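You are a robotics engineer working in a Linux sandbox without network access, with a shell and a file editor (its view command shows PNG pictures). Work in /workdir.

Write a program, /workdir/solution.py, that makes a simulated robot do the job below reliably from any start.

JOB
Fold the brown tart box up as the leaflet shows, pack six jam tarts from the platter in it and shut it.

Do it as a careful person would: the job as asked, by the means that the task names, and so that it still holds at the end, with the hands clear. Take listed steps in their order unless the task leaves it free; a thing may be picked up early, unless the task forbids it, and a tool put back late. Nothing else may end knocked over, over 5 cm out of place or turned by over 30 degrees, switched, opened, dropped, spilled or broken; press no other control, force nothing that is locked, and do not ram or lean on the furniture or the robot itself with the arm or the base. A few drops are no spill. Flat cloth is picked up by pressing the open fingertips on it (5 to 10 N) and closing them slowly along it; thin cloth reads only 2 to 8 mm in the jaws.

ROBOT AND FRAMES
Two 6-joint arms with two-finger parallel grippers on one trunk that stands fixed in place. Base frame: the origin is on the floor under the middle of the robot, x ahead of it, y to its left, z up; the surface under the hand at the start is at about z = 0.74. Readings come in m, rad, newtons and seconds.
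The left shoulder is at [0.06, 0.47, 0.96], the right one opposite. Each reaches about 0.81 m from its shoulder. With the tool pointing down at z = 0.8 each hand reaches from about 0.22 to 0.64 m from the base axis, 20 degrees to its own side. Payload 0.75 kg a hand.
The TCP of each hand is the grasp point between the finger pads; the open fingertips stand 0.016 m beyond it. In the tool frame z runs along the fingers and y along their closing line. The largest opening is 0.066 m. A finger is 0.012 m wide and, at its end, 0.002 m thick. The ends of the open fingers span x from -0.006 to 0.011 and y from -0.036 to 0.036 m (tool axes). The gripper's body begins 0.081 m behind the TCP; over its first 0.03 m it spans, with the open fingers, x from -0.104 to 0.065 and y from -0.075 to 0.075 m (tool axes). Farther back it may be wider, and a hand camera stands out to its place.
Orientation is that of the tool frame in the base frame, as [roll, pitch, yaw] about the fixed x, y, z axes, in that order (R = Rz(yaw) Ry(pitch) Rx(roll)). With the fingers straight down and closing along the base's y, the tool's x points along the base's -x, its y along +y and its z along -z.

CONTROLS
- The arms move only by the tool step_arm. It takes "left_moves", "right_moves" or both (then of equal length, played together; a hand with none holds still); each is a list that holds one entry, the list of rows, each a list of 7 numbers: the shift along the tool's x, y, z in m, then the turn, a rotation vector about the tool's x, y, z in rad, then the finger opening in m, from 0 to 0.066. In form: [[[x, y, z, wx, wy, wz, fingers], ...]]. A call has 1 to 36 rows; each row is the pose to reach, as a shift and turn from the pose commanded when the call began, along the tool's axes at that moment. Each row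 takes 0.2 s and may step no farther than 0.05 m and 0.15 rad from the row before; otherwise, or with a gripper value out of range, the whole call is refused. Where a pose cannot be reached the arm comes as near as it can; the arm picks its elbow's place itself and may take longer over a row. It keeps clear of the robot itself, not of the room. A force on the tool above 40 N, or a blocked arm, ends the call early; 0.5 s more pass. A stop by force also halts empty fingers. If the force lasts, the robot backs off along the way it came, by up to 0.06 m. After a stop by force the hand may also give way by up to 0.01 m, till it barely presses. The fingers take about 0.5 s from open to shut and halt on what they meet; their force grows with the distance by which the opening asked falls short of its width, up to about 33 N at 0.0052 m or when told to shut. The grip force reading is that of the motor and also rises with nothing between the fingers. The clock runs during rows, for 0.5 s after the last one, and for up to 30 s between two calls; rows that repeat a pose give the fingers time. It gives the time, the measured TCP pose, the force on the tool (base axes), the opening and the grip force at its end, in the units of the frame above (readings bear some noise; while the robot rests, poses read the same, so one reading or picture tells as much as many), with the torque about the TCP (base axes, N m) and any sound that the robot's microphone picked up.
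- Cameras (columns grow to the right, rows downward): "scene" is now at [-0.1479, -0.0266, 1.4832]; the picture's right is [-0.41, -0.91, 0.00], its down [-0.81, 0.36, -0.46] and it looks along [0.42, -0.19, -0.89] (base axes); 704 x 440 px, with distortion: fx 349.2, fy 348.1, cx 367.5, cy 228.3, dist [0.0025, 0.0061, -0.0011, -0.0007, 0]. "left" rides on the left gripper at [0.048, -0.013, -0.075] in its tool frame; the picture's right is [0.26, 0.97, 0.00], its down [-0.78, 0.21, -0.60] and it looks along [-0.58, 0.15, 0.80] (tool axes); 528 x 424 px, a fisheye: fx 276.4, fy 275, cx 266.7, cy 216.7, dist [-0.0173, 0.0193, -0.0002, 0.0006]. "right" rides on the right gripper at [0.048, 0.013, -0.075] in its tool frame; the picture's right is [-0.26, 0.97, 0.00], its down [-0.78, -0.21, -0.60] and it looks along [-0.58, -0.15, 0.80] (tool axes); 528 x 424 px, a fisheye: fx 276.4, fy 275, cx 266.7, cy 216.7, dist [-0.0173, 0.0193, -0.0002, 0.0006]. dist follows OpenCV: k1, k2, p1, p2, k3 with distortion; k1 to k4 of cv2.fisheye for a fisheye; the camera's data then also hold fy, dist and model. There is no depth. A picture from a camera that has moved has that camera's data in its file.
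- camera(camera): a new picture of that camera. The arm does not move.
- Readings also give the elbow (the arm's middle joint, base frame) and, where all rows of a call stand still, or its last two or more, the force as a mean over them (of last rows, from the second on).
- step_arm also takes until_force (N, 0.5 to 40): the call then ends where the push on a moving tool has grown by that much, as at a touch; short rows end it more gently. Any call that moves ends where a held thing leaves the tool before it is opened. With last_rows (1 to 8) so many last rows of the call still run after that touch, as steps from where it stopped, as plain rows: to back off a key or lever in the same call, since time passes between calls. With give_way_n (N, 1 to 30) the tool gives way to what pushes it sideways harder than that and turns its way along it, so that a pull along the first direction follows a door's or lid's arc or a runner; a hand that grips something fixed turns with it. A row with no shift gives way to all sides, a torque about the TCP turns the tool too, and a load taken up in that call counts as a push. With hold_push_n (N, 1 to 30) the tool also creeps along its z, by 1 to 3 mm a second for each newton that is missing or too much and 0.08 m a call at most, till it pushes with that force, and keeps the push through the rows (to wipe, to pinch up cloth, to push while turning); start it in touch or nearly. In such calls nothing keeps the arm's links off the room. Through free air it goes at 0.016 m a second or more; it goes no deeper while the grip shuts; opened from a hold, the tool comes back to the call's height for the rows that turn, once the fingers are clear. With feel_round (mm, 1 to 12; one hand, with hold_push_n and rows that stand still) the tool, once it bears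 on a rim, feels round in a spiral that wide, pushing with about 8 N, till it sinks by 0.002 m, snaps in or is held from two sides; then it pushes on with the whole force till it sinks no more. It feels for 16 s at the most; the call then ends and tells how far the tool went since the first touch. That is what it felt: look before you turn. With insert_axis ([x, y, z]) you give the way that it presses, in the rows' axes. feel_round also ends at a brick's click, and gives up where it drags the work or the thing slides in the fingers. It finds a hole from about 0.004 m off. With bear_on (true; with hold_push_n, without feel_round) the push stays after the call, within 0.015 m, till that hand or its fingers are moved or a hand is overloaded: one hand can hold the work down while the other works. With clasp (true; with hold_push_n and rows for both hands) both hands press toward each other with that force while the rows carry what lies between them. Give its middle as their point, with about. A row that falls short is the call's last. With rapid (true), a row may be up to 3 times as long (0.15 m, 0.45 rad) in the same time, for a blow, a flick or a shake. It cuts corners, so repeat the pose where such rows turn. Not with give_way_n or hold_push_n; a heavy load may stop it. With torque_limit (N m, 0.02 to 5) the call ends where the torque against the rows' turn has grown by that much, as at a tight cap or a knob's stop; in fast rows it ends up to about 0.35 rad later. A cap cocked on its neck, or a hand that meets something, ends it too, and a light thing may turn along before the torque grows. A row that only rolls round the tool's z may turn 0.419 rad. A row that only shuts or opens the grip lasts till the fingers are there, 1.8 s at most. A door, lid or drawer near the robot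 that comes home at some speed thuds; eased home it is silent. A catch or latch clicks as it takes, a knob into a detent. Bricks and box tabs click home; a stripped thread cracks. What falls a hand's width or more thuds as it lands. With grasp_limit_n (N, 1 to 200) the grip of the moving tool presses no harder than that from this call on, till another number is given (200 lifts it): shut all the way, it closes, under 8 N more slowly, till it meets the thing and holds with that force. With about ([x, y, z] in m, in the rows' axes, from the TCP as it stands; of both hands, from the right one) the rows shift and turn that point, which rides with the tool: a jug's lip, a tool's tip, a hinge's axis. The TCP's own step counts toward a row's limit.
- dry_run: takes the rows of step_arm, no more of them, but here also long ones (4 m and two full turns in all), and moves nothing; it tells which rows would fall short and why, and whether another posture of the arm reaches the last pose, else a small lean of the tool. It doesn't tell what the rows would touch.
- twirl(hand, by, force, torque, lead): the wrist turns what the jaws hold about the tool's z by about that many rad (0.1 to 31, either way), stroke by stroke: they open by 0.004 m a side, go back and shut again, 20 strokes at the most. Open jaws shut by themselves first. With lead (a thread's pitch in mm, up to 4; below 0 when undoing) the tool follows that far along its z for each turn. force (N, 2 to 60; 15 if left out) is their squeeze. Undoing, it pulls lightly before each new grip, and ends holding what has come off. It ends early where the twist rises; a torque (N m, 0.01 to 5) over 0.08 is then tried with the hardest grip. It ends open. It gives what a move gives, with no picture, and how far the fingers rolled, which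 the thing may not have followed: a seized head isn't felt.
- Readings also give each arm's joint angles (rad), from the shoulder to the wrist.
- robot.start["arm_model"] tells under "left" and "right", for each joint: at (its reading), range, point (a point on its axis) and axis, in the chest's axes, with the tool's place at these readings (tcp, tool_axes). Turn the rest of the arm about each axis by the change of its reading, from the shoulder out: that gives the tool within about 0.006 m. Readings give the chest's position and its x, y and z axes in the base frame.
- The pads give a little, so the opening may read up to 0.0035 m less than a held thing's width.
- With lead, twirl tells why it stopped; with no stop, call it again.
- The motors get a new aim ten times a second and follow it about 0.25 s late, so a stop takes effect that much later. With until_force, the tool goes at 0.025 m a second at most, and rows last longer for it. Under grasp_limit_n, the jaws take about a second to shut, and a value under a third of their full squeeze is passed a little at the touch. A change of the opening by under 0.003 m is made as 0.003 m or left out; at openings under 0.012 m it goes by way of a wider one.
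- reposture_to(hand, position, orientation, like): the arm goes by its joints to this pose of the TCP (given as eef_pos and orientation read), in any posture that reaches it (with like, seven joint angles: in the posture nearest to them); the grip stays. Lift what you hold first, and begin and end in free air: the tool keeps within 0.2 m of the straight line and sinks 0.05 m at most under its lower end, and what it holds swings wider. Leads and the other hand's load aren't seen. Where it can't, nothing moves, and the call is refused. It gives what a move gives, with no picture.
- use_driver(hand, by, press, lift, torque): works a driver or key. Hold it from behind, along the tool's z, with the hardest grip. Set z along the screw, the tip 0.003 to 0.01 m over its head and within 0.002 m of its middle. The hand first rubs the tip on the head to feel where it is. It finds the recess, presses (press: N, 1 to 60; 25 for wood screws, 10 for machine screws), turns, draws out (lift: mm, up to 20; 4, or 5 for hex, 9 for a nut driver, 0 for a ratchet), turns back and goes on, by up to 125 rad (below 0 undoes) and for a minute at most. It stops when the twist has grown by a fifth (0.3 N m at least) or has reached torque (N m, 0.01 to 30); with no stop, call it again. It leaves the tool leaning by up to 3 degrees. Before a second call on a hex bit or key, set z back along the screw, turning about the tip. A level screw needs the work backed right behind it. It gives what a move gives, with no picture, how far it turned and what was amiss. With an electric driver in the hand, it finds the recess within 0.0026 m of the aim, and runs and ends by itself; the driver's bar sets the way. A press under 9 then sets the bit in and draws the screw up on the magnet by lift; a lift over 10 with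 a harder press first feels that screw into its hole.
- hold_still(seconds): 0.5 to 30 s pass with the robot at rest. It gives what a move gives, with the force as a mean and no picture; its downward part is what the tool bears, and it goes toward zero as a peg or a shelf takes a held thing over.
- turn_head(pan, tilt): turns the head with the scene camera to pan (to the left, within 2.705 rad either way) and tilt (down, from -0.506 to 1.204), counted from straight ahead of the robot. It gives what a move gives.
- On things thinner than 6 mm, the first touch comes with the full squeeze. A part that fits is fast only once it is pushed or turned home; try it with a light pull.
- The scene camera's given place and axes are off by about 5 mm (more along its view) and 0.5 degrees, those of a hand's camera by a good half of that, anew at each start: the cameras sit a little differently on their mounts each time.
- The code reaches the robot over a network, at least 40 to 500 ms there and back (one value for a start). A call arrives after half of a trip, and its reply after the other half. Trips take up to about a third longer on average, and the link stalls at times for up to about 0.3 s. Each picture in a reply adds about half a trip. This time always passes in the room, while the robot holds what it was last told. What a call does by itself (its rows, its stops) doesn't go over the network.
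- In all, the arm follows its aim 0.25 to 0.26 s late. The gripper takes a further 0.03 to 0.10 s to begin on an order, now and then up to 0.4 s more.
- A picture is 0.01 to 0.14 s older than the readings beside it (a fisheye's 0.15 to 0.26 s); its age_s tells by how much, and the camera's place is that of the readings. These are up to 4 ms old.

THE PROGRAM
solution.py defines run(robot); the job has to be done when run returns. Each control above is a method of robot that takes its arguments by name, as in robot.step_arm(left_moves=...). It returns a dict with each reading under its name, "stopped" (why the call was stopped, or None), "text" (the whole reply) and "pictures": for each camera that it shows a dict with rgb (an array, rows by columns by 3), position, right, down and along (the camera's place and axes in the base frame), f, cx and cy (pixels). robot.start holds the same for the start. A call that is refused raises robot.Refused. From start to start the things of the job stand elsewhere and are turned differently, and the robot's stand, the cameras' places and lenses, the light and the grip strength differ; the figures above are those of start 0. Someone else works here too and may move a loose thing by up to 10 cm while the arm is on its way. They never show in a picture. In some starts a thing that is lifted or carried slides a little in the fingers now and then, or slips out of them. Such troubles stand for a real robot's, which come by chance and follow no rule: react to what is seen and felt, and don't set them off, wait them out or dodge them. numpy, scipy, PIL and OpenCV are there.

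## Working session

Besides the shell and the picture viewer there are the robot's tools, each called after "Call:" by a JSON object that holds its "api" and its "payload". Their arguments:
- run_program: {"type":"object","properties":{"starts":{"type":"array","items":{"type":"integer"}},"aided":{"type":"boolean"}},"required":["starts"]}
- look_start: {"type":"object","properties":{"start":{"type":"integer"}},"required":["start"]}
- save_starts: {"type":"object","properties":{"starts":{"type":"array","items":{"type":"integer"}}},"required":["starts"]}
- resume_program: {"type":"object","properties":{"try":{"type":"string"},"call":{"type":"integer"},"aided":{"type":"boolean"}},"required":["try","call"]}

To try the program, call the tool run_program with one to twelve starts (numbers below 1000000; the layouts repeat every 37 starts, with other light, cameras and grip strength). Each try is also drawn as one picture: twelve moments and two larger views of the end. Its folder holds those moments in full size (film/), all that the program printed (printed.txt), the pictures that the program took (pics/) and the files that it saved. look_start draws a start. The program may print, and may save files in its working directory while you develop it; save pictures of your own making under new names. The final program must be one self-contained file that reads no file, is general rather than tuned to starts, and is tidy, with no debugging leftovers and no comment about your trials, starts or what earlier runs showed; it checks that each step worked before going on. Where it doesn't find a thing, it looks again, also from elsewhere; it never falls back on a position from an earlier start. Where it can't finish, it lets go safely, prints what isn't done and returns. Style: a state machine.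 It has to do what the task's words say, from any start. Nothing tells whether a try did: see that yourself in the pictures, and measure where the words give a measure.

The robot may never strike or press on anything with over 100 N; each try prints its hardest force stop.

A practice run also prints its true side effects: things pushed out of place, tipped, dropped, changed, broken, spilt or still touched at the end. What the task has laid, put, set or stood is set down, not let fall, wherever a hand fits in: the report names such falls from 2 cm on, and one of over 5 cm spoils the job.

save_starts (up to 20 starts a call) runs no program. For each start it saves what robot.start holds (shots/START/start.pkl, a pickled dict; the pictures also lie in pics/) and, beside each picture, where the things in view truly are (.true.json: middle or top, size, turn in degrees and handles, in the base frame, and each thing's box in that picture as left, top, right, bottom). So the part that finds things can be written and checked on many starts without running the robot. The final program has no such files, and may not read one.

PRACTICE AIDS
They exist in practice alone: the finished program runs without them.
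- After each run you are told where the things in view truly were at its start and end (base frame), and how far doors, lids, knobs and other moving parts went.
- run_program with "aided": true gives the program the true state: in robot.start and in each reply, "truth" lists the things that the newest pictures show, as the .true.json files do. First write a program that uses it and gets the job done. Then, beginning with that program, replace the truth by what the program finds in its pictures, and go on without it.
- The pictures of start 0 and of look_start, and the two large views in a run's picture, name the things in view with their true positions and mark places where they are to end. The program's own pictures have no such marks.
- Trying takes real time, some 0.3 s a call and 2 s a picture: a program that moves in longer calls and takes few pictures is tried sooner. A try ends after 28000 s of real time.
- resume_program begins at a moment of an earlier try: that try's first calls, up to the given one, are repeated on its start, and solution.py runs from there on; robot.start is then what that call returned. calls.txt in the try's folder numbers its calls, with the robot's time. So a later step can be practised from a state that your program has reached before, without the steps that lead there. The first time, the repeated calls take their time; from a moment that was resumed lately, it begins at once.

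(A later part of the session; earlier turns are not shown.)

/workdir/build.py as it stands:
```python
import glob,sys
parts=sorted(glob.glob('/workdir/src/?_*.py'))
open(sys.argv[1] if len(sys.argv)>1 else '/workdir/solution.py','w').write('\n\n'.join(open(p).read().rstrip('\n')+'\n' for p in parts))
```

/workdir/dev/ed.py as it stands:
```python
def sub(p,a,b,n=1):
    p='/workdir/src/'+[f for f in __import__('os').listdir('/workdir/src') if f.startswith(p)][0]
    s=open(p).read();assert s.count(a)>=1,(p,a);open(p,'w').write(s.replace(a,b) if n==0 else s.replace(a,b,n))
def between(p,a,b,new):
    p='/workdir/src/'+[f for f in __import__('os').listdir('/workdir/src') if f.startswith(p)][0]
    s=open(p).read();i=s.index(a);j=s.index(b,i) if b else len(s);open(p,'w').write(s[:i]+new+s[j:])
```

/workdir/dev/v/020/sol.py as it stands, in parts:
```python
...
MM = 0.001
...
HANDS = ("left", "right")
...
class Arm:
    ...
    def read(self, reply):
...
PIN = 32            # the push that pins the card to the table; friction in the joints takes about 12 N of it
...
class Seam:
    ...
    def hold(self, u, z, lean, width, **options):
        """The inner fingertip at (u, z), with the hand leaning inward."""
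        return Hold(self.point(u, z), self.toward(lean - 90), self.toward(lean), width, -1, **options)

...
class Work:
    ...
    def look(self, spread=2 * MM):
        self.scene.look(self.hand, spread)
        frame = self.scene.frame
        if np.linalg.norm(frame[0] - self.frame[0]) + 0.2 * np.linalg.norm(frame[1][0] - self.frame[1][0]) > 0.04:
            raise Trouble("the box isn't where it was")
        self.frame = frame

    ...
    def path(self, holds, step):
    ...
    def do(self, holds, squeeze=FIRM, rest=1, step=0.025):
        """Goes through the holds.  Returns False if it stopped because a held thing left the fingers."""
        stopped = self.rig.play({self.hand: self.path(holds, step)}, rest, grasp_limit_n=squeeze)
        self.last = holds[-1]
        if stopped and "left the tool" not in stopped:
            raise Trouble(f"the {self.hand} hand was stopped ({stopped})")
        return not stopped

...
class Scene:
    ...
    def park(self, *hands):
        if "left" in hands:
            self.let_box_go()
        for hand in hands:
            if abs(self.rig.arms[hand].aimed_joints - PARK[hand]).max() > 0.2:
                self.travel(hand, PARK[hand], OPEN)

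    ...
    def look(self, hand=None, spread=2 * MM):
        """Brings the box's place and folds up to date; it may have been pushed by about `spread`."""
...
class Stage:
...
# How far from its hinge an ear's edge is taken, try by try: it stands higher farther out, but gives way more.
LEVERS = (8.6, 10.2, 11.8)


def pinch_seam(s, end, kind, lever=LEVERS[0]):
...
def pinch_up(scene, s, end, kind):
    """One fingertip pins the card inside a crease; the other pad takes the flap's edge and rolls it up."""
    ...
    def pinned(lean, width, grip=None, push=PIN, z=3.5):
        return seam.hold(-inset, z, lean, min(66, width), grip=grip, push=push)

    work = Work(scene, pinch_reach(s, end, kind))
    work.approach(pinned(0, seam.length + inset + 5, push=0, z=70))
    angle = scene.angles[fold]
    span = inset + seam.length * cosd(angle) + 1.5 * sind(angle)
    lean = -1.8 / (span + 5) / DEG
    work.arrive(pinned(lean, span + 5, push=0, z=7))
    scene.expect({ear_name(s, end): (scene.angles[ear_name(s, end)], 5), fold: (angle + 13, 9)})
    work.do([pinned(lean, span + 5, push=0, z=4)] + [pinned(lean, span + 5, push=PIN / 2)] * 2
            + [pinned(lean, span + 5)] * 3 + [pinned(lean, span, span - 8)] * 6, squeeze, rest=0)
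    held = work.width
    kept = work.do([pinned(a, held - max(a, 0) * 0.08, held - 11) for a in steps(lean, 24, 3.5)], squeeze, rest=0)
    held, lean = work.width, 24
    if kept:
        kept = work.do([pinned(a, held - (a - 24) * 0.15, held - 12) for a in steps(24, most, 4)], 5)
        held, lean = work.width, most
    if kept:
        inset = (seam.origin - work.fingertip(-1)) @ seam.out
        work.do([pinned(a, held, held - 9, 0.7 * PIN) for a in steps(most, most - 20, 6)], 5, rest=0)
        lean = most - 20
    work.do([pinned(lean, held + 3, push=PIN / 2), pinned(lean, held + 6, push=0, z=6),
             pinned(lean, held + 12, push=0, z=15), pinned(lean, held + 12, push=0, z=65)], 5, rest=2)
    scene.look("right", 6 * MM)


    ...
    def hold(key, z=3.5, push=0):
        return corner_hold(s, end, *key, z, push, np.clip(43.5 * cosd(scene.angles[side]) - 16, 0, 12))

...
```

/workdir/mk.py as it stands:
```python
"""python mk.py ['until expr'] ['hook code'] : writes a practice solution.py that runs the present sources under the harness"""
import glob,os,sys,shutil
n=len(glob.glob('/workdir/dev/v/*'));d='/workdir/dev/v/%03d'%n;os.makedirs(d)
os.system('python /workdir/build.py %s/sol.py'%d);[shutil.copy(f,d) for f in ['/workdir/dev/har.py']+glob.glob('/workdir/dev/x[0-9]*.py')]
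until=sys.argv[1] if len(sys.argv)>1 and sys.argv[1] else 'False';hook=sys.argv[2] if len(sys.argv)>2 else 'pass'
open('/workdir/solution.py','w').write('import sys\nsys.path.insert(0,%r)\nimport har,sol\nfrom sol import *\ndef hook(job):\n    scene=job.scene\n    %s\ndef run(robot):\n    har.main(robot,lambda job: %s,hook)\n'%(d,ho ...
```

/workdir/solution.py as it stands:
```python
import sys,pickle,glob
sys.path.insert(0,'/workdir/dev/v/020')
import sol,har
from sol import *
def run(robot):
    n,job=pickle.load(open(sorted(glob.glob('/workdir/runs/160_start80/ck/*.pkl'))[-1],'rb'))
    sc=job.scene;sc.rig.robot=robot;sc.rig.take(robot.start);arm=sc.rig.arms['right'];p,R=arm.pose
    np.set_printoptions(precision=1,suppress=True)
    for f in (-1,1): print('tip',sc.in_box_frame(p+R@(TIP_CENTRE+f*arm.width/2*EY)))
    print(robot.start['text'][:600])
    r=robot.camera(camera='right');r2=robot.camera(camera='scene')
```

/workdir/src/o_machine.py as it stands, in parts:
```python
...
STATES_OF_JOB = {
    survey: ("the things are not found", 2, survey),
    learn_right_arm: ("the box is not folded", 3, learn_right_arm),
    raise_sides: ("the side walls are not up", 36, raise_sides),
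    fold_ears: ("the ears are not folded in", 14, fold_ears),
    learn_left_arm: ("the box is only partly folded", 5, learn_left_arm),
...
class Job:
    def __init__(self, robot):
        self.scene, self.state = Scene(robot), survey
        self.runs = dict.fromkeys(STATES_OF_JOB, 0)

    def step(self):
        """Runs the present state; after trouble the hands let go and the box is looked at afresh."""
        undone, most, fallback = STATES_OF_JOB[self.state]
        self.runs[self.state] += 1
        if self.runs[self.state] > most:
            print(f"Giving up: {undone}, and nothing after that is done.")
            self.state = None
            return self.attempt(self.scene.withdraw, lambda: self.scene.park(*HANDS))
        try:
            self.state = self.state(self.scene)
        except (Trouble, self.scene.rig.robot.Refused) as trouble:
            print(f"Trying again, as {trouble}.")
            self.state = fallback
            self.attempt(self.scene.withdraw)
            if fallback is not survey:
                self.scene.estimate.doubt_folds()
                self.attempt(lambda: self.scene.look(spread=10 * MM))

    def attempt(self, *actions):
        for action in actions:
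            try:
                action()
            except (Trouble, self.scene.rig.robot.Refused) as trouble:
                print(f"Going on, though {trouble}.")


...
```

```bash
cd /workdir; python - <<'E'
import glob,re,numpy as np
rows=[]
for f in sorted(glob.glob('runs/1[45]*_start*/log.txt')):
    L=open(f).read().split('\n')
    for i,l in enumerate(L):
        m=re.search(r'> pinch_up (-?1) (-?1) lever',l)
        if not m: continue
        w=[];res=None;stop=''
        for k in L[i+1:i+20]:
            if '==' in k: break
            if '!' in k: stop='L' if 'left the' in k else 'S'
            d=re.search(r'do r pinch_up.* w ([\d.]+)/(\d+) sq (\d+)',k)
            if d: w.append((float(d[1]),int(d[2]),int(d[3])))
            d=re.search(r'fit .* '+('fs' if m[1]=='1' else 'ns')+r'(-?\d+)',k)
            if d and len(w)>2: res=int(d[1])
        if len(w)>=4: rows.append((f.split('/')[1],m[1],m[2],w[1:-1],res,stop))
print(len(rows))
W=np.array([[x[0] for x in r[3][:3]] for r in rows if len(r[3])==4])
print(len(W));print(np.percentile(W,[0,2,5,10,25,50,90,100],axis=0).round(1))
for r in rows:
    if min(x[0] for x in r[3])<44.5: print(r)
E
```

```text
166
163
[[45.9 36.5 24.5]
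 [49.4 39.3 26.4]
 [50.  40.6 27.2]
 [51.  41.3 29.1]
 [51.7 44.4 34.1]
 [52.6 48.  42. ]
 [54.5 51.3 46.4]
 [56.1 53.4 48.2]]
('143_start14', '1', '-1', [(51.7, 46, 10), (41.9, 41, 0), (29.2, 30, 0), (21.4, 20, 0)], 5, '')
('143_start14', '1', '-1', [(52.2, 46, 9), (44.6, 41, 6), (39.6, 33, 3), (30.4, 31, 0)], 12, 'L')
('143_start27', '1', '-1', [(54.0, 46, 8), (51.7, 43, 8), (45.5, 40, 3), (36.7, 36, 0)], 13, 'L')
('143_start27', '-1', '-1', [(52.2, 46, 9), (50.0, 41, 10), (46.2, 38, 5), (44.0, 37, 4)], 14, '')
('143_start30', '-1', '-1', [(51.2, 46, 8), (49.3, 40, 9), (35.7, 37, 0), (27.7, 27, 0)], 6, '')
('143_start30', '-1', '-1', [(51.0, 46, 9), (48.2, 40, 9), (43.7, 36, 7), (41.6, 35, 5)], 24, '')
('143_start33', '1', '-1', [(54.4, 46, 9), (52.4, 43, 8), (42.8, 40, 5), (37.2, 34, 10)], 12, 'L')
('143_start9', '1', '-1', [(55.7, 46, 9), (45.2, 45, 0), (34.0, 33, 0), (25.8, 25, 0)], None, '')
('143_start9', '1', '-1', [(53.0, 46, 9), (45.4, 42, 6), (34.2, 33, 0), (26.0, 25, 0)], 6, '')
('143_start9', '1', '-1', [(53.8, 46, 10), (44.5, 43, 4), (32.5, 32, 0), (24.1, 24, 0)], 6, '')
('143_start9', '1', '-1', [(52.8, 46, 10), (45.8, 42, 6), (39.5, 34, 4), (36.9, 30, 6)], 11, '')
('145_start0', '1', '1', [(54.0, 46, 9), (52.4, 43, 8), (39.2, 40, 0), (31.2, 30, 0)], 6, '')
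('145_start0', '1', '1', [(53.6, 46, 8), (48.8, 43, 5), (35.6, 37, 0), (25.2, 27, 0)], 15, '')
('145_start0', '-1', '-1', [(52.0, 46, 9), (48.4, 41, 7), (36.8, 36, 0), (29.2, 28, 0)], 7, '')
('145_start0', '-1', '-1', [(49.4, 45, 8), (46.4, 38, 8), (40.8, 34, 7), (41.0, 32, 7)], 23, '')
('145_start19', '1', '1', [(53.3, 46, 10), (41.0, 42, 0), (27.7, 29, 0), (19.8, 19, 0)], None, '')
('145_start19', '1', '1', [(50.8, 46, 10), (38.9, 40, 0), (24.8, 27, 0), (15.5, 16, 0)], 6, '')
('145_start19', '1', '1', [(51.8, 46, 10), (39.2, 41, 0), (24.5, 27, 0), (15.8, 16, 0)], 6, '')
('145_start19', '1', '1', [(52.6, 46, 10), (44.3, 42, 5), (42.8, 32, 4), (42.5, 34, 4)], 15, '')
('145_start33', '1', '-1', [(53.6, 46, 8), (51.6, 43, 10), (45.4, 40, 4), (40.8, 36, 3)], 15, '')
('145_start33', '-1', '-1', [(51.2, 46, 9), (48.8, 40, 8), (42.0, 37, 7), (41.8, 33, 7)], 11, '')
('145_start34', '1', '1', [(54.3, 46, 9), (52.4, 43, 8), (39.3, 40, 0), (30.6, 30, 0)], 6, '')
('145_start34', '1', '1', [(51.7, 46, 9), (48.9, 41, 8), (43.2, 37, 4), (37.1, 34, 6)], 23, 'L')
('145_start34', '-1', '1', [(52.6, 46, 9), (51.2, 42, 8), (40.7, 39, 0), (32.2, 32, 0)], 8, '')
('145_start34', '-1', '1', [(52.6, 45, 8), (49.5, 42, 9), (44.3, 38, 6), (42.5, 35, 6)], 26, '')
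('147_start10', '1', '-1', [(52.6, 46, 9), (48.4, 42, 7), (44.2, 36, 4), (34.4, 35, 0)], 12, 'L')
('147_start11', '1', '-1', [(54.8, 46, 9), (48.3, 44, 5), (42.3, 36, 4), (33.1, 33, 1)], 9, 'L')
('147_start11', '-1', '-1', [(51.7, 46, 9), (46.5, 41, 8), (38.9, 34, 6), (36.9, 30, 5)], 9, '')
('147_start11', '-1', '-1', [(50.8, 45, 8), (47.6, 40, 8), (41.9, 36, 6), (39.6, 33, 4)], 26, '')
('147_start12', '1', '-1', [(51.9, 46, 8), (43.0, 41, 3), (29.2, 31, 0), (21.6, 20, 0)], 5, '')
('147_start12', '1', '-1', [(52.5, 46, 9), (42.3, 42, 3), (38.2, 30, 7), (36.7, 29, 6)], 7, '')
('147_start12', '1', '-1', [(52.7, 45, 9), (42.0, 42, 2), (37.2, 30, 7), (36.9, 28, 5)], 9, '')
('147_start12', '-1', '-1', [(51.3, 46, 10), (49.8, 40, 9), (36.0, 38, 0), (28.2, 27, 0)], 4, '')
('147_start12', '-1', '-1', [(49.3, 46, 9), (46.7, 38, 9), (39.4, 35, 6), (39.6, 30, 7)], 19, '')
('147_start13', '-1', '-1', [(51.7, 46, 9), (41.3, 41, 0), (29.1, 29, 0), (21.7, 20, 0)], None, '')
('147_start13', '-1', '-1', [(51.6, 46, 9), (49.6, 41, 9), (43.2, 38, 4), (44.1, 34, 7)], 12, '')
('147_start13', '1', '-1', [(53.4, 46, 8), (41.8, 42, 0), (30.9, 30, 0), (22.9, 22, 0)], None, '')
('147_start13', '1', '-1', [(53.6, 46, 9), (41.5, 43, 0), (29.3, 30, 0), (21.0, 20, 0)], 4, '')
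('147_start13', '1', '-1', [(53.7, 46, 10), (46.6, 43, 6), (41.5, 35, 4), (32.3, 32, 0)], 9, 'L')
('147_start13', '1', '-1', [(54.8, 45, 10), (46.0, 44, 6), (39.9, 34, 5), (36.9, 31, 6)], 16, '')
('147_start19', '1', '-1', [(52.6, 46, 11), (46.8, 42, 7), (43.9, 35, 4), (42.8, 35, 3)], 14, '')
('147_start2', '-1', '-1', [(53.0, 46, 9), (50.1, 42, 7), (44.1, 38, 3), (44.9, 35, 5)], 12, '')
('147_start2', '1', '-1', [(54.3, 46, 9), (44.9, 43, 6), (32.6, 33, 0), (24.4, 24, 0)], 4, '')
('147_start2', '1', '-1', [(54.5, 46, 9), (42.8, 44, 0), (30.3, 31, 0), (22.0, 21, 0)], 5, '')
('147_start2', '1', '-1', [(52.6, 46, 9), (44.7, 42, 5), (39.6, 33, 4), (29.6, 31, 0)], 9, 'L')
('147_start2', '1', '-1', [(51.7, 45, 8), (44.6, 41, 6), (40.6, 33, 3), (37.1, 32, 4)], 16, '')
('147_start33', '1', '-1', [(54.0, 46, 9), (52.2, 43, 8), (45.8, 40, 4), (42.0, 37, 3)], 15, '')
('147_start34', '1', '-1', [(54.7, 46, 9), (44.3, 44, 0), (33.1, 32, 0)], None, 'S')
('147_start34', '1', '-1', [(53.0, 46, 8), (48.4, 42, 6), (42.0, 36, 4)], 13, 'S')
('147_start4', '1', '-1', [(53.7, 46, 8), (51.7, 43, 8), (44.9, 40, 5), (44.4, 36, 4)], 17, '')
('147_start4', '-1', '-1', [(53.2, 46, 8), (40.7, 42, 0), (26.6, 29, 0), (18.0, 18, 0)], None, '')
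('147_start7', '1', '-1', [(53.5, 46, 9), (50.2, 42, 7), (44.2, 38, 5), (40.9, 35, 4)], 14, '')
('147_start8', '1', '-1', [(54.9, 46, 10), (47.9, 44, 6), (45.9, 36, 4), (42.6, 37, 4)], 15, '')
('151_start15', '1', '-1', [(53.2, 46, 9), (51.4, 42, 8), (37.9, 39, 0), (29.7, 29, 0)], 11, '')
('151_start15', '-1', '-1', [(47.9, 46, 9), (46.0, 37, 9), (44.2, 34, 2), (46.0, 35, 7)], 15, '')
('151_start16', '1', '-1', [(52.3, 46, 9), (48.0, 41, 6), (41.3, 36, 5), (31.9, 32, 0)], 11, 'L')
('151_start17', '-1', '-1', [(51.5, 46, 10), (40.6, 40, 0), (27.0, 29, 0), (16.4, 18, 0)], None, '')
('151_start17', '-1', '-1', [(51.2, 46, 9), (49.4, 40, 8), (43.7, 37, 6), (33.3, 35, 0)], 10, 'L')
('151_start18', '-1', '-1', [(52.8, 46, 8), (50.7, 42, 10), (36.5, 39, 0), (28.6, 28, 0)], 8, '')
('151_start18', '-1', '-1', [(45.9, 45, 3), (36.5, 35, 10), (36.3, 24, 5), (36.7, 27, 8)], 18, '')
('151_start2', '-1', '-1', [(51.9, 46, 9), (49.8, 41, 10), (44.1, 38, 6), (44.2, 35, 6)], 13, '')
('151_start2', '1', '-1', [(53.3, 46, 9), (47.1, 42, 5), (42.0, 35, 4), (34.7, 33, 0)], 11, 'L')
('151_start21', '1', '-1', [(52.5, 46, 9), (45.0, 42, 7), (43.2, 33, 5), (43.0, 34, 4)], 17, '')
('151_start22', '-1', '-1', [(53.1, 46, 9), (45.1, 42, 6), (43.9, 33, 4), (45.0, 35, 7)], 12, '')
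('151_start22', '1', '-1', [(52.9, 46, 9), (45.0, 42, 6), (30.1, 33, 0), (21.5, 21, 0)], 5, '')
('151_start22', '1', '-1', [(49.6, 46, 9), (42.1, 39, 6), (40.9, 30, 4), (40.4, 32, 4)], 17, '')
('151_start33', '1', '-1', [(54.6, 46, 9), (52.6, 44, 8), (46.6, 41, 4), (40.0, 38, 3)], 14, '')
('151_start5', '1', '-1', [(51.2, 46, 9), (47.4, 40, 7), (34.6, 35, 0), (26.2, 26, 0)], 5, '')
('151_start5', '1', '-1', [(54.7, 46, 8), (50.6, 44, 6), (45.8, 39, 4), (37.4, 37, 1)], 15, 'L')
('151_start8', '-1', '-1', [(51.5, 46, 10), (40.6, 40, 0), (27.4, 29, 0), (17.9, 18, 0)], None, '')
('151_start8', '1', '-1', [(54.9, 46, 10), (45.9, 44, 4), (43.7, 34, 5), (40.9, 35, 5)], 13, '')
('152_start0', '1', '1', [(53.4, 46, 8), (43.0, 42, 0), (30.4, 31, 0), (20.0, 21, 0)], 6, '')
('152_start0', '1', '1', [(52.4, 46, 9), (43.6, 41, 0), (31.4, 32, 0), (23.2, 22, 0)], 11, '')
('152_start0', '-1', '-1', [(51.0, 46, 9), (49.2, 40, 8), (44.8, 37, 8), (42.4, 36, 5)], 12, '')
('152_start17', '-1', '-1', [(51.0, 46, 9), (49.1, 40, 9), (43.7, 37, 6), (42.1, 35, 6)], 13, '')
('152_start17', '1', '-1', [(54.6, 46, 9), (44.7, 44, 0), (33.8, 33, 0), (26.3, 25, 0)], None, '')
('152_start17', '1', '-1', [(54.1, 46, 9), (52.5, 43, 8), (39.0, 40, 0), (31.2, 30, 0)], 10, '')
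('152_start23', '-1', '-1', [(52.3, 46, 8), (41.8, 41, 0), (28.8, 30, 0), (20.9, 20, 0)], None, '')
('152_start23', '1', '-1', [(54.2, 46, 8), (50.6, 43, 8), (44.9, 39, 4), (35.5, 36, 0)], 11, 'L')
('152_start24', '1', '-1', [(51.2, 46, 10), (38.5, 40, 0), (28.0, 26, 0), (18.5, 19, 0)], 6, '')
('152_start24', '1', '-1', [(52.5, 46, 10), (44.0, 42, 6), (42.8, 32, 4), (42.5, 34, 5)], 18, '')
('152_start25', '1', '-1', [(53.2, 46, 8), (49.0, 42, 7), (43.7, 37, 4)], 12, 'S')
('152_start25', '-1', '-1', [(51.1, 46, 9), (39.5, 40, 0), (27.6, 28, 0), (17.1, 19, 0)], None, '')
('152_start25', '-1', '-1', [(50.0, 46, 9), (47.9, 39, 8), (33.9, 36, 0), (23.4, 25, 0)], 2, '')
('152_start25', '-1', '-1', [(51.4, 46, 9), (47.9, 40, 7), (42.0, 36, 6), (42.3, 33, 8)], 16, '')
('152_start28', '-1', '-1', [(50.5, 46, 9), (48.8, 40, 8), (43.9, 37, 6), (44.2, 35, 7)], 14, '')
('152_start28', '1', '-1', [(54.4, 46, 8), (49.3, 43, 6), (44.4, 37, 4), (35.5, 35, 0)], 14, 'L')
('152_start31', '1', '-1', [(55.0, 46, 8), (53.4, 44, 8), (42.1, 41, 4), (36.7, 33, 7)], 9, 'L')
('152_start31', '1', '-1', [(51.1, 45, 8), (44.5, 40, 6), (37.8, 32, 5), (37.8, 29, 5)], 19, '')
('152_start32', '1', '-1', [(52.4, 46, 8), (40.3, 41, 0), (26.4, 28, 0), (17.7, 17, 0)], 6, '')
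('152_start32', '1', '-1', [(51.8, 46, 9), (40.0, 41, 0), (26.7, 28, 0), (18.6, 18, 0)], 6, '')
('152_start32', '1', '-1', [(51.5, 46, 9), (43.1, 40, 4), (41.8, 31, 5), (41.5, 33, 4)], 16, '')
('152_start33', '1', '-1', [(53.6, 46, 9), (51.6, 43, 9), (39.6, 40, 0), (32.2, 31, 0)], 9, '')
('152_start33', '-1', '-1', [(52.8, 46, 9), (50.8, 42, 8), (43.2, 39, 6), (43.0, 34, 6)], 11, '')
('152_start5', '1', '-1', [(54.1, 46, 8), (42.2, 43, 0), (30.4, 30, 0), (22.1, 21, 0)], 3, '')
('152_start5', '1', '-1', [(54.4, 46, 8), (49.3, 43, 7), (42.9, 37, 5), (37.4, 34, 1)], 13, 'L')
('155_start26', '1', '-1', [(53.5, 46, 8), (51.5, 42, 8), (45.5, 39, 4), (41.9, 36, 3)], 13, '')
('155_start33', '1', '-1', [(53.0, 46, 9), (49.6, 42, 8), (44.4, 38, 4), (41.2, 35, 4)], 15, '')
('155_start33', '-1', '-1', [(53.2, 46, 8), (50.8, 42, 8), (45.2, 39, 6), (39.2, 36, 0)], 14, 'L')
('155_start35', '-1', '-1', [(53.1, 46, 9), (51.2, 42, 9), (40.9, 39, 5), (41.6, 32, 7)], 9, '')
('155_start35', '-1', '-1', [(52.1, 45, 8), (48.2, 41, 8), (42.9, 36, 7), (41.6, 34, 7)], 25, '')
('155_start35', '1', '-1', [(53.5, 46, 8), (51.2, 42, 8), (44.2, 39, 5), (43.9, 35, 4)], 15, '')
('155_start36', '1', '-1', [(51.1, 46, 9), (48.2, 40, 8), (41.4, 36, 5), (36.7, 32, 12)], 12, '')
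('155_start36', '-1', '-1', [(52.2, 46, 9), (50.4, 41, 8), (38.5, 38, 0), (31.0, 30, 0)], 5, '')
('155_start37', '1', '1', [(54.2, 46, 8), (43.8, 43, 0), (32.0, 32, 0), (23.2, 23, 0)], None, '')
('155_start37', '1', '1', [(53.0, 46, 8), (42.3, 42, 0), (29.1, 30, 0), (21.3, 20, 0)], None, '')
('155_start37', '1', '1', [(54.0, 46, 9), (41.8, 43, 0), (28.6, 30, 0), (19.6, 20, 0)], None, '')
('155_start37', '1', '1', [(53.5, 46, 9), (41.6, 42, 0), (29.8, 30, 0), (20.7, 21, 0)], 2, '')
('155_start37', '1', '1', [(51.7, 46, 8), (41.1, 41, 0), (29.3, 29, 0), (20.1, 20, 0)], 4, '')
('155_start37', '1', '1', [(54.3, 46, 11), (42.7, 43, 0), (29.3, 31, 0), (20.4, 20, 0)], 13, '')
('155_start37', '-1', '1', [(51.5, 46, 8), (39.6, 40, 0), (25.7, 28, 0), (16.6, 17, 0)], None, '')
('155_start37', '-1', '1', [(52.1, 46, 9), (40.6, 41, 0), (27.2, 29, 0), (18.3, 18, 0)], None, '')
('155_start37', '-1', '1', [(52.9, 46, 8), (41.3, 42, 0), (27.1, 29, 0), (18.8, 18, 0)], 6, '')
('155_start37', '-1', '1', [(51.6, 46, 8), (45.2, 41, 9), (43.2, 33, 4), (44.5, 34, 5)], 22, '')
('155_start49', '1', '-1', [(52.4, 46, 8), (47.5, 41, 5), (33.8, 36, 0), (23.6, 25, 0)], 6, '')
('155_start49', '1', '-1', [(50.3, 46, 8), (41.1, 39, 4), (27.3, 29, 0), (16.9, 18, 0)], 6, '')
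('155_start49', '1', '-1', [(51.3, 46, 9), (48.1, 40, 6), (41.1, 36, 5), (36.7, 32, 7)], 13, '')
('155_start49', '-1', '-1', [(52.2, 46, 10), (50.3, 41, 8), (44.1, 38, 6), (44.4, 35, 6)], 11, '')
('155_start50', '-1', '-1', [(49.8, 46, 9), (47.7, 39, 9), (39.3, 36, 7), (37.2, 30, 3)], 13, '')
('155_start50', '1', '-1', [(56.1, 46, 9), (52.2, 45, 6), (39.6, 40, 0), (29.1, 31, 0)], 7, '')
('155_start50', '1', '-1', [(54.0, 46, 10), (46.2, 43, 7), (33.6, 34, 0), (26.1, 25, 0)], 9, '')
('155_start50', '1', '-1', [(53.4, 45, 10), (43.8, 42, 5), (41.1, 32, 4), (36.6, 32, 7)], 13, '')
('155_start56', '-1', '-1', [(52.0, 46, 9), (49.5, 41, 7), (43.2, 38, 6), (43.2, 34, 5)], 10, '')
('155_start56', '1', '-1', [(52.2, 46, 9), (43.5, 41, 6), (40.0, 31, 5), (36.5, 31, 4)], 9, '')
('155_start56', '1', '-1', [(54.8, 45, 10), (49.5, 44, 5), (44.0, 38, 4), (37.0, 35, 7)], 16, 'L')
('155_start59', '1', '-1', [(55.4, 46, 8), (43.7, 44, 0), (32.0, 32, 0), (24.2, 23, 0)], None, '')
('155_start59', '1', '-1', [(55.4, 46, 8), (44.5, 44, 0), (33.5, 32, 0), (25.0, 24, 0)], None, '')
('155_start59', '1', '-1', [(53.4, 46, 8), (43.3, 42, 0), (30.8, 31, 0), (22.2, 22, 0)], None, '')
('155_start68', '1', '-1', [(52.9, 46, 9), (44.9, 42, 5), (40.0, 33, 4), (36.8, 31, 5)], 10, '')
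('155_start69', '1', '-1', [(54.0, 46, 8), (47.6, 43, 8), (42.4, 36, 4), (36.8, 33, 6)], 12, 'L')
```

```bash
cd /workdir; python - <<'E'
import sys
sys.path.insert(0,'/workdir/dev')
from ed import *
sub('k','''LEVERS = (8.6, 10.2, 11.8)
''','''LEVERS = (8.6, 10.2, 11.8)
ACROSS_EAR = 39.5       # jaws that shut farther than this could wedge a fingertip in the slit beside an ear
''')
sub('k','''        return seam.hold(-inset, z, lean, min(66, width), grip=grip, push=push)

''','''        return seam.hold(-inset, z, lean, min(66, width), grip=grip, push=push)

    def holding(lean, width, grip, push=PIN):
        return pinned(lean, width, ACROSS_EAR if kind == "lever" else grip, push)

''')
sub('k','work.do([pinned(a, held - max(a, 0) * 0.08, held - 11)','work.do([holding(a, held - max(a, 0) * 0.08, held - 11)')
sub('k','work.do([pinned(a, held - (a - 24) * 0.15, held - 12)','work.do([holding(a, held - (a - 24) * 0.15, held - 12)')
sub('k','work.do([pinned(a, held, held - 9, 0.7 * PIN)','work.do([holding(a, held, held - 9, 0.7 * PIN)')
sub('o','''        self.runs = dict.fromkeys(STATES_OF_JOB, 0)
''','''        self.runs = dict.fromkeys(STATES_OF_JOB, 0)
        self.lost = 0       # how often in a row the box couldn't be found after trouble
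''')
sub('o','''        if self.runs[self.state] > most:''','''        if self.runs[self.state] > most or self.lost > 3:''')
sub('o','''            self.state = None
            return self.attempt(self.scene.withdraw, lambda: self.scene.park(*HANDS))
''','''            self.state = None
            self.attempt(self.scene.withdraw)
            self.attempt(lambda: self.scene.park(*HANDS))
            return
''')
sub('o','''                self.attempt(lambda: self.scene.look(spread=10 * MM))

    def attempt(self, *actions):
        for action in actions:
            try:
                action()
            except (Trouble, self.scene.rig.robot.Refused) as trouble:
                print(f"Going on, though {trouble}.")
''','''                self.lost = 0 if self.attempt(lambda: self.scene.look(spread=10 * MM)) else self.lost + 1

    def attempt(self, action):
        """Does something that may fail without ending the job.  Returns whether it worked."""
        try:
            action()
        except (Trouble, self.scene.rig.robot.Refused) as trouble:
            print(f"Going on, though {trouble}.")
            return False
        return True
''')
sub('o','''            self.state = self.state(self.scene)
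''','''            self.state, self.lost = self.state(self.scene), 0
''')
E
awk 'length>120' src/*.py; sed -n '/^class Job/,$p' src/o_machine.py; python mk.py "job.state is fold_ears"
```

```text
class Job:
    def __init__(self, robot):
        self.scene, self.state = Scene(robot), survey
        self.runs = dict.fromkeys(STATES_OF_JOB, 0)
        self.lost = 0       # how often in a row the box couldn't be found after trouble

    def step(self):
        """Runs the present state; after trouble the hands let go and the box is looked at afresh."""
        undone, most, fallback = STATES_OF_JOB[self.state]
        self.runs[self.state] += 1
        if self.runs[self.state] > most or self.lost > 3:
            print(f"Giving up: {undone}, and nothing after that is done.")
            self.state = None
            self.attempt(self.scene.withdraw)
            self.attempt(lambda: self.scene.park(*HANDS))
            return
        try:
            self.state, self.lost = self.state(self.scene), 0
        except (Trouble, self.scene.rig.robot.Refused) as trouble:
            print(f"Trying again, as {trouble}.")
            self.state = fallback
            self.attempt(self.scene.withdraw)
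            if fallback is not survey:
                self.scene.estimate.doubt_folds()
                self.lost = 0 if self.attempt(lambda: self.scene.look(spread=10 * MM)) else self.lost + 1

    def attempt(self, action):
        """Does something that may fail without ending the job.  Returns whether it worked."""
        try:
            action()
        except (Trouble, self.scene.rig.robot.Refused) as trouble:
            print(f"Going on, though {trouble}.")
            return False
        return True


def run(robot):
    job = Job(robot)
    while job.state:
        job.step()
/workdir/dev/v/021
```

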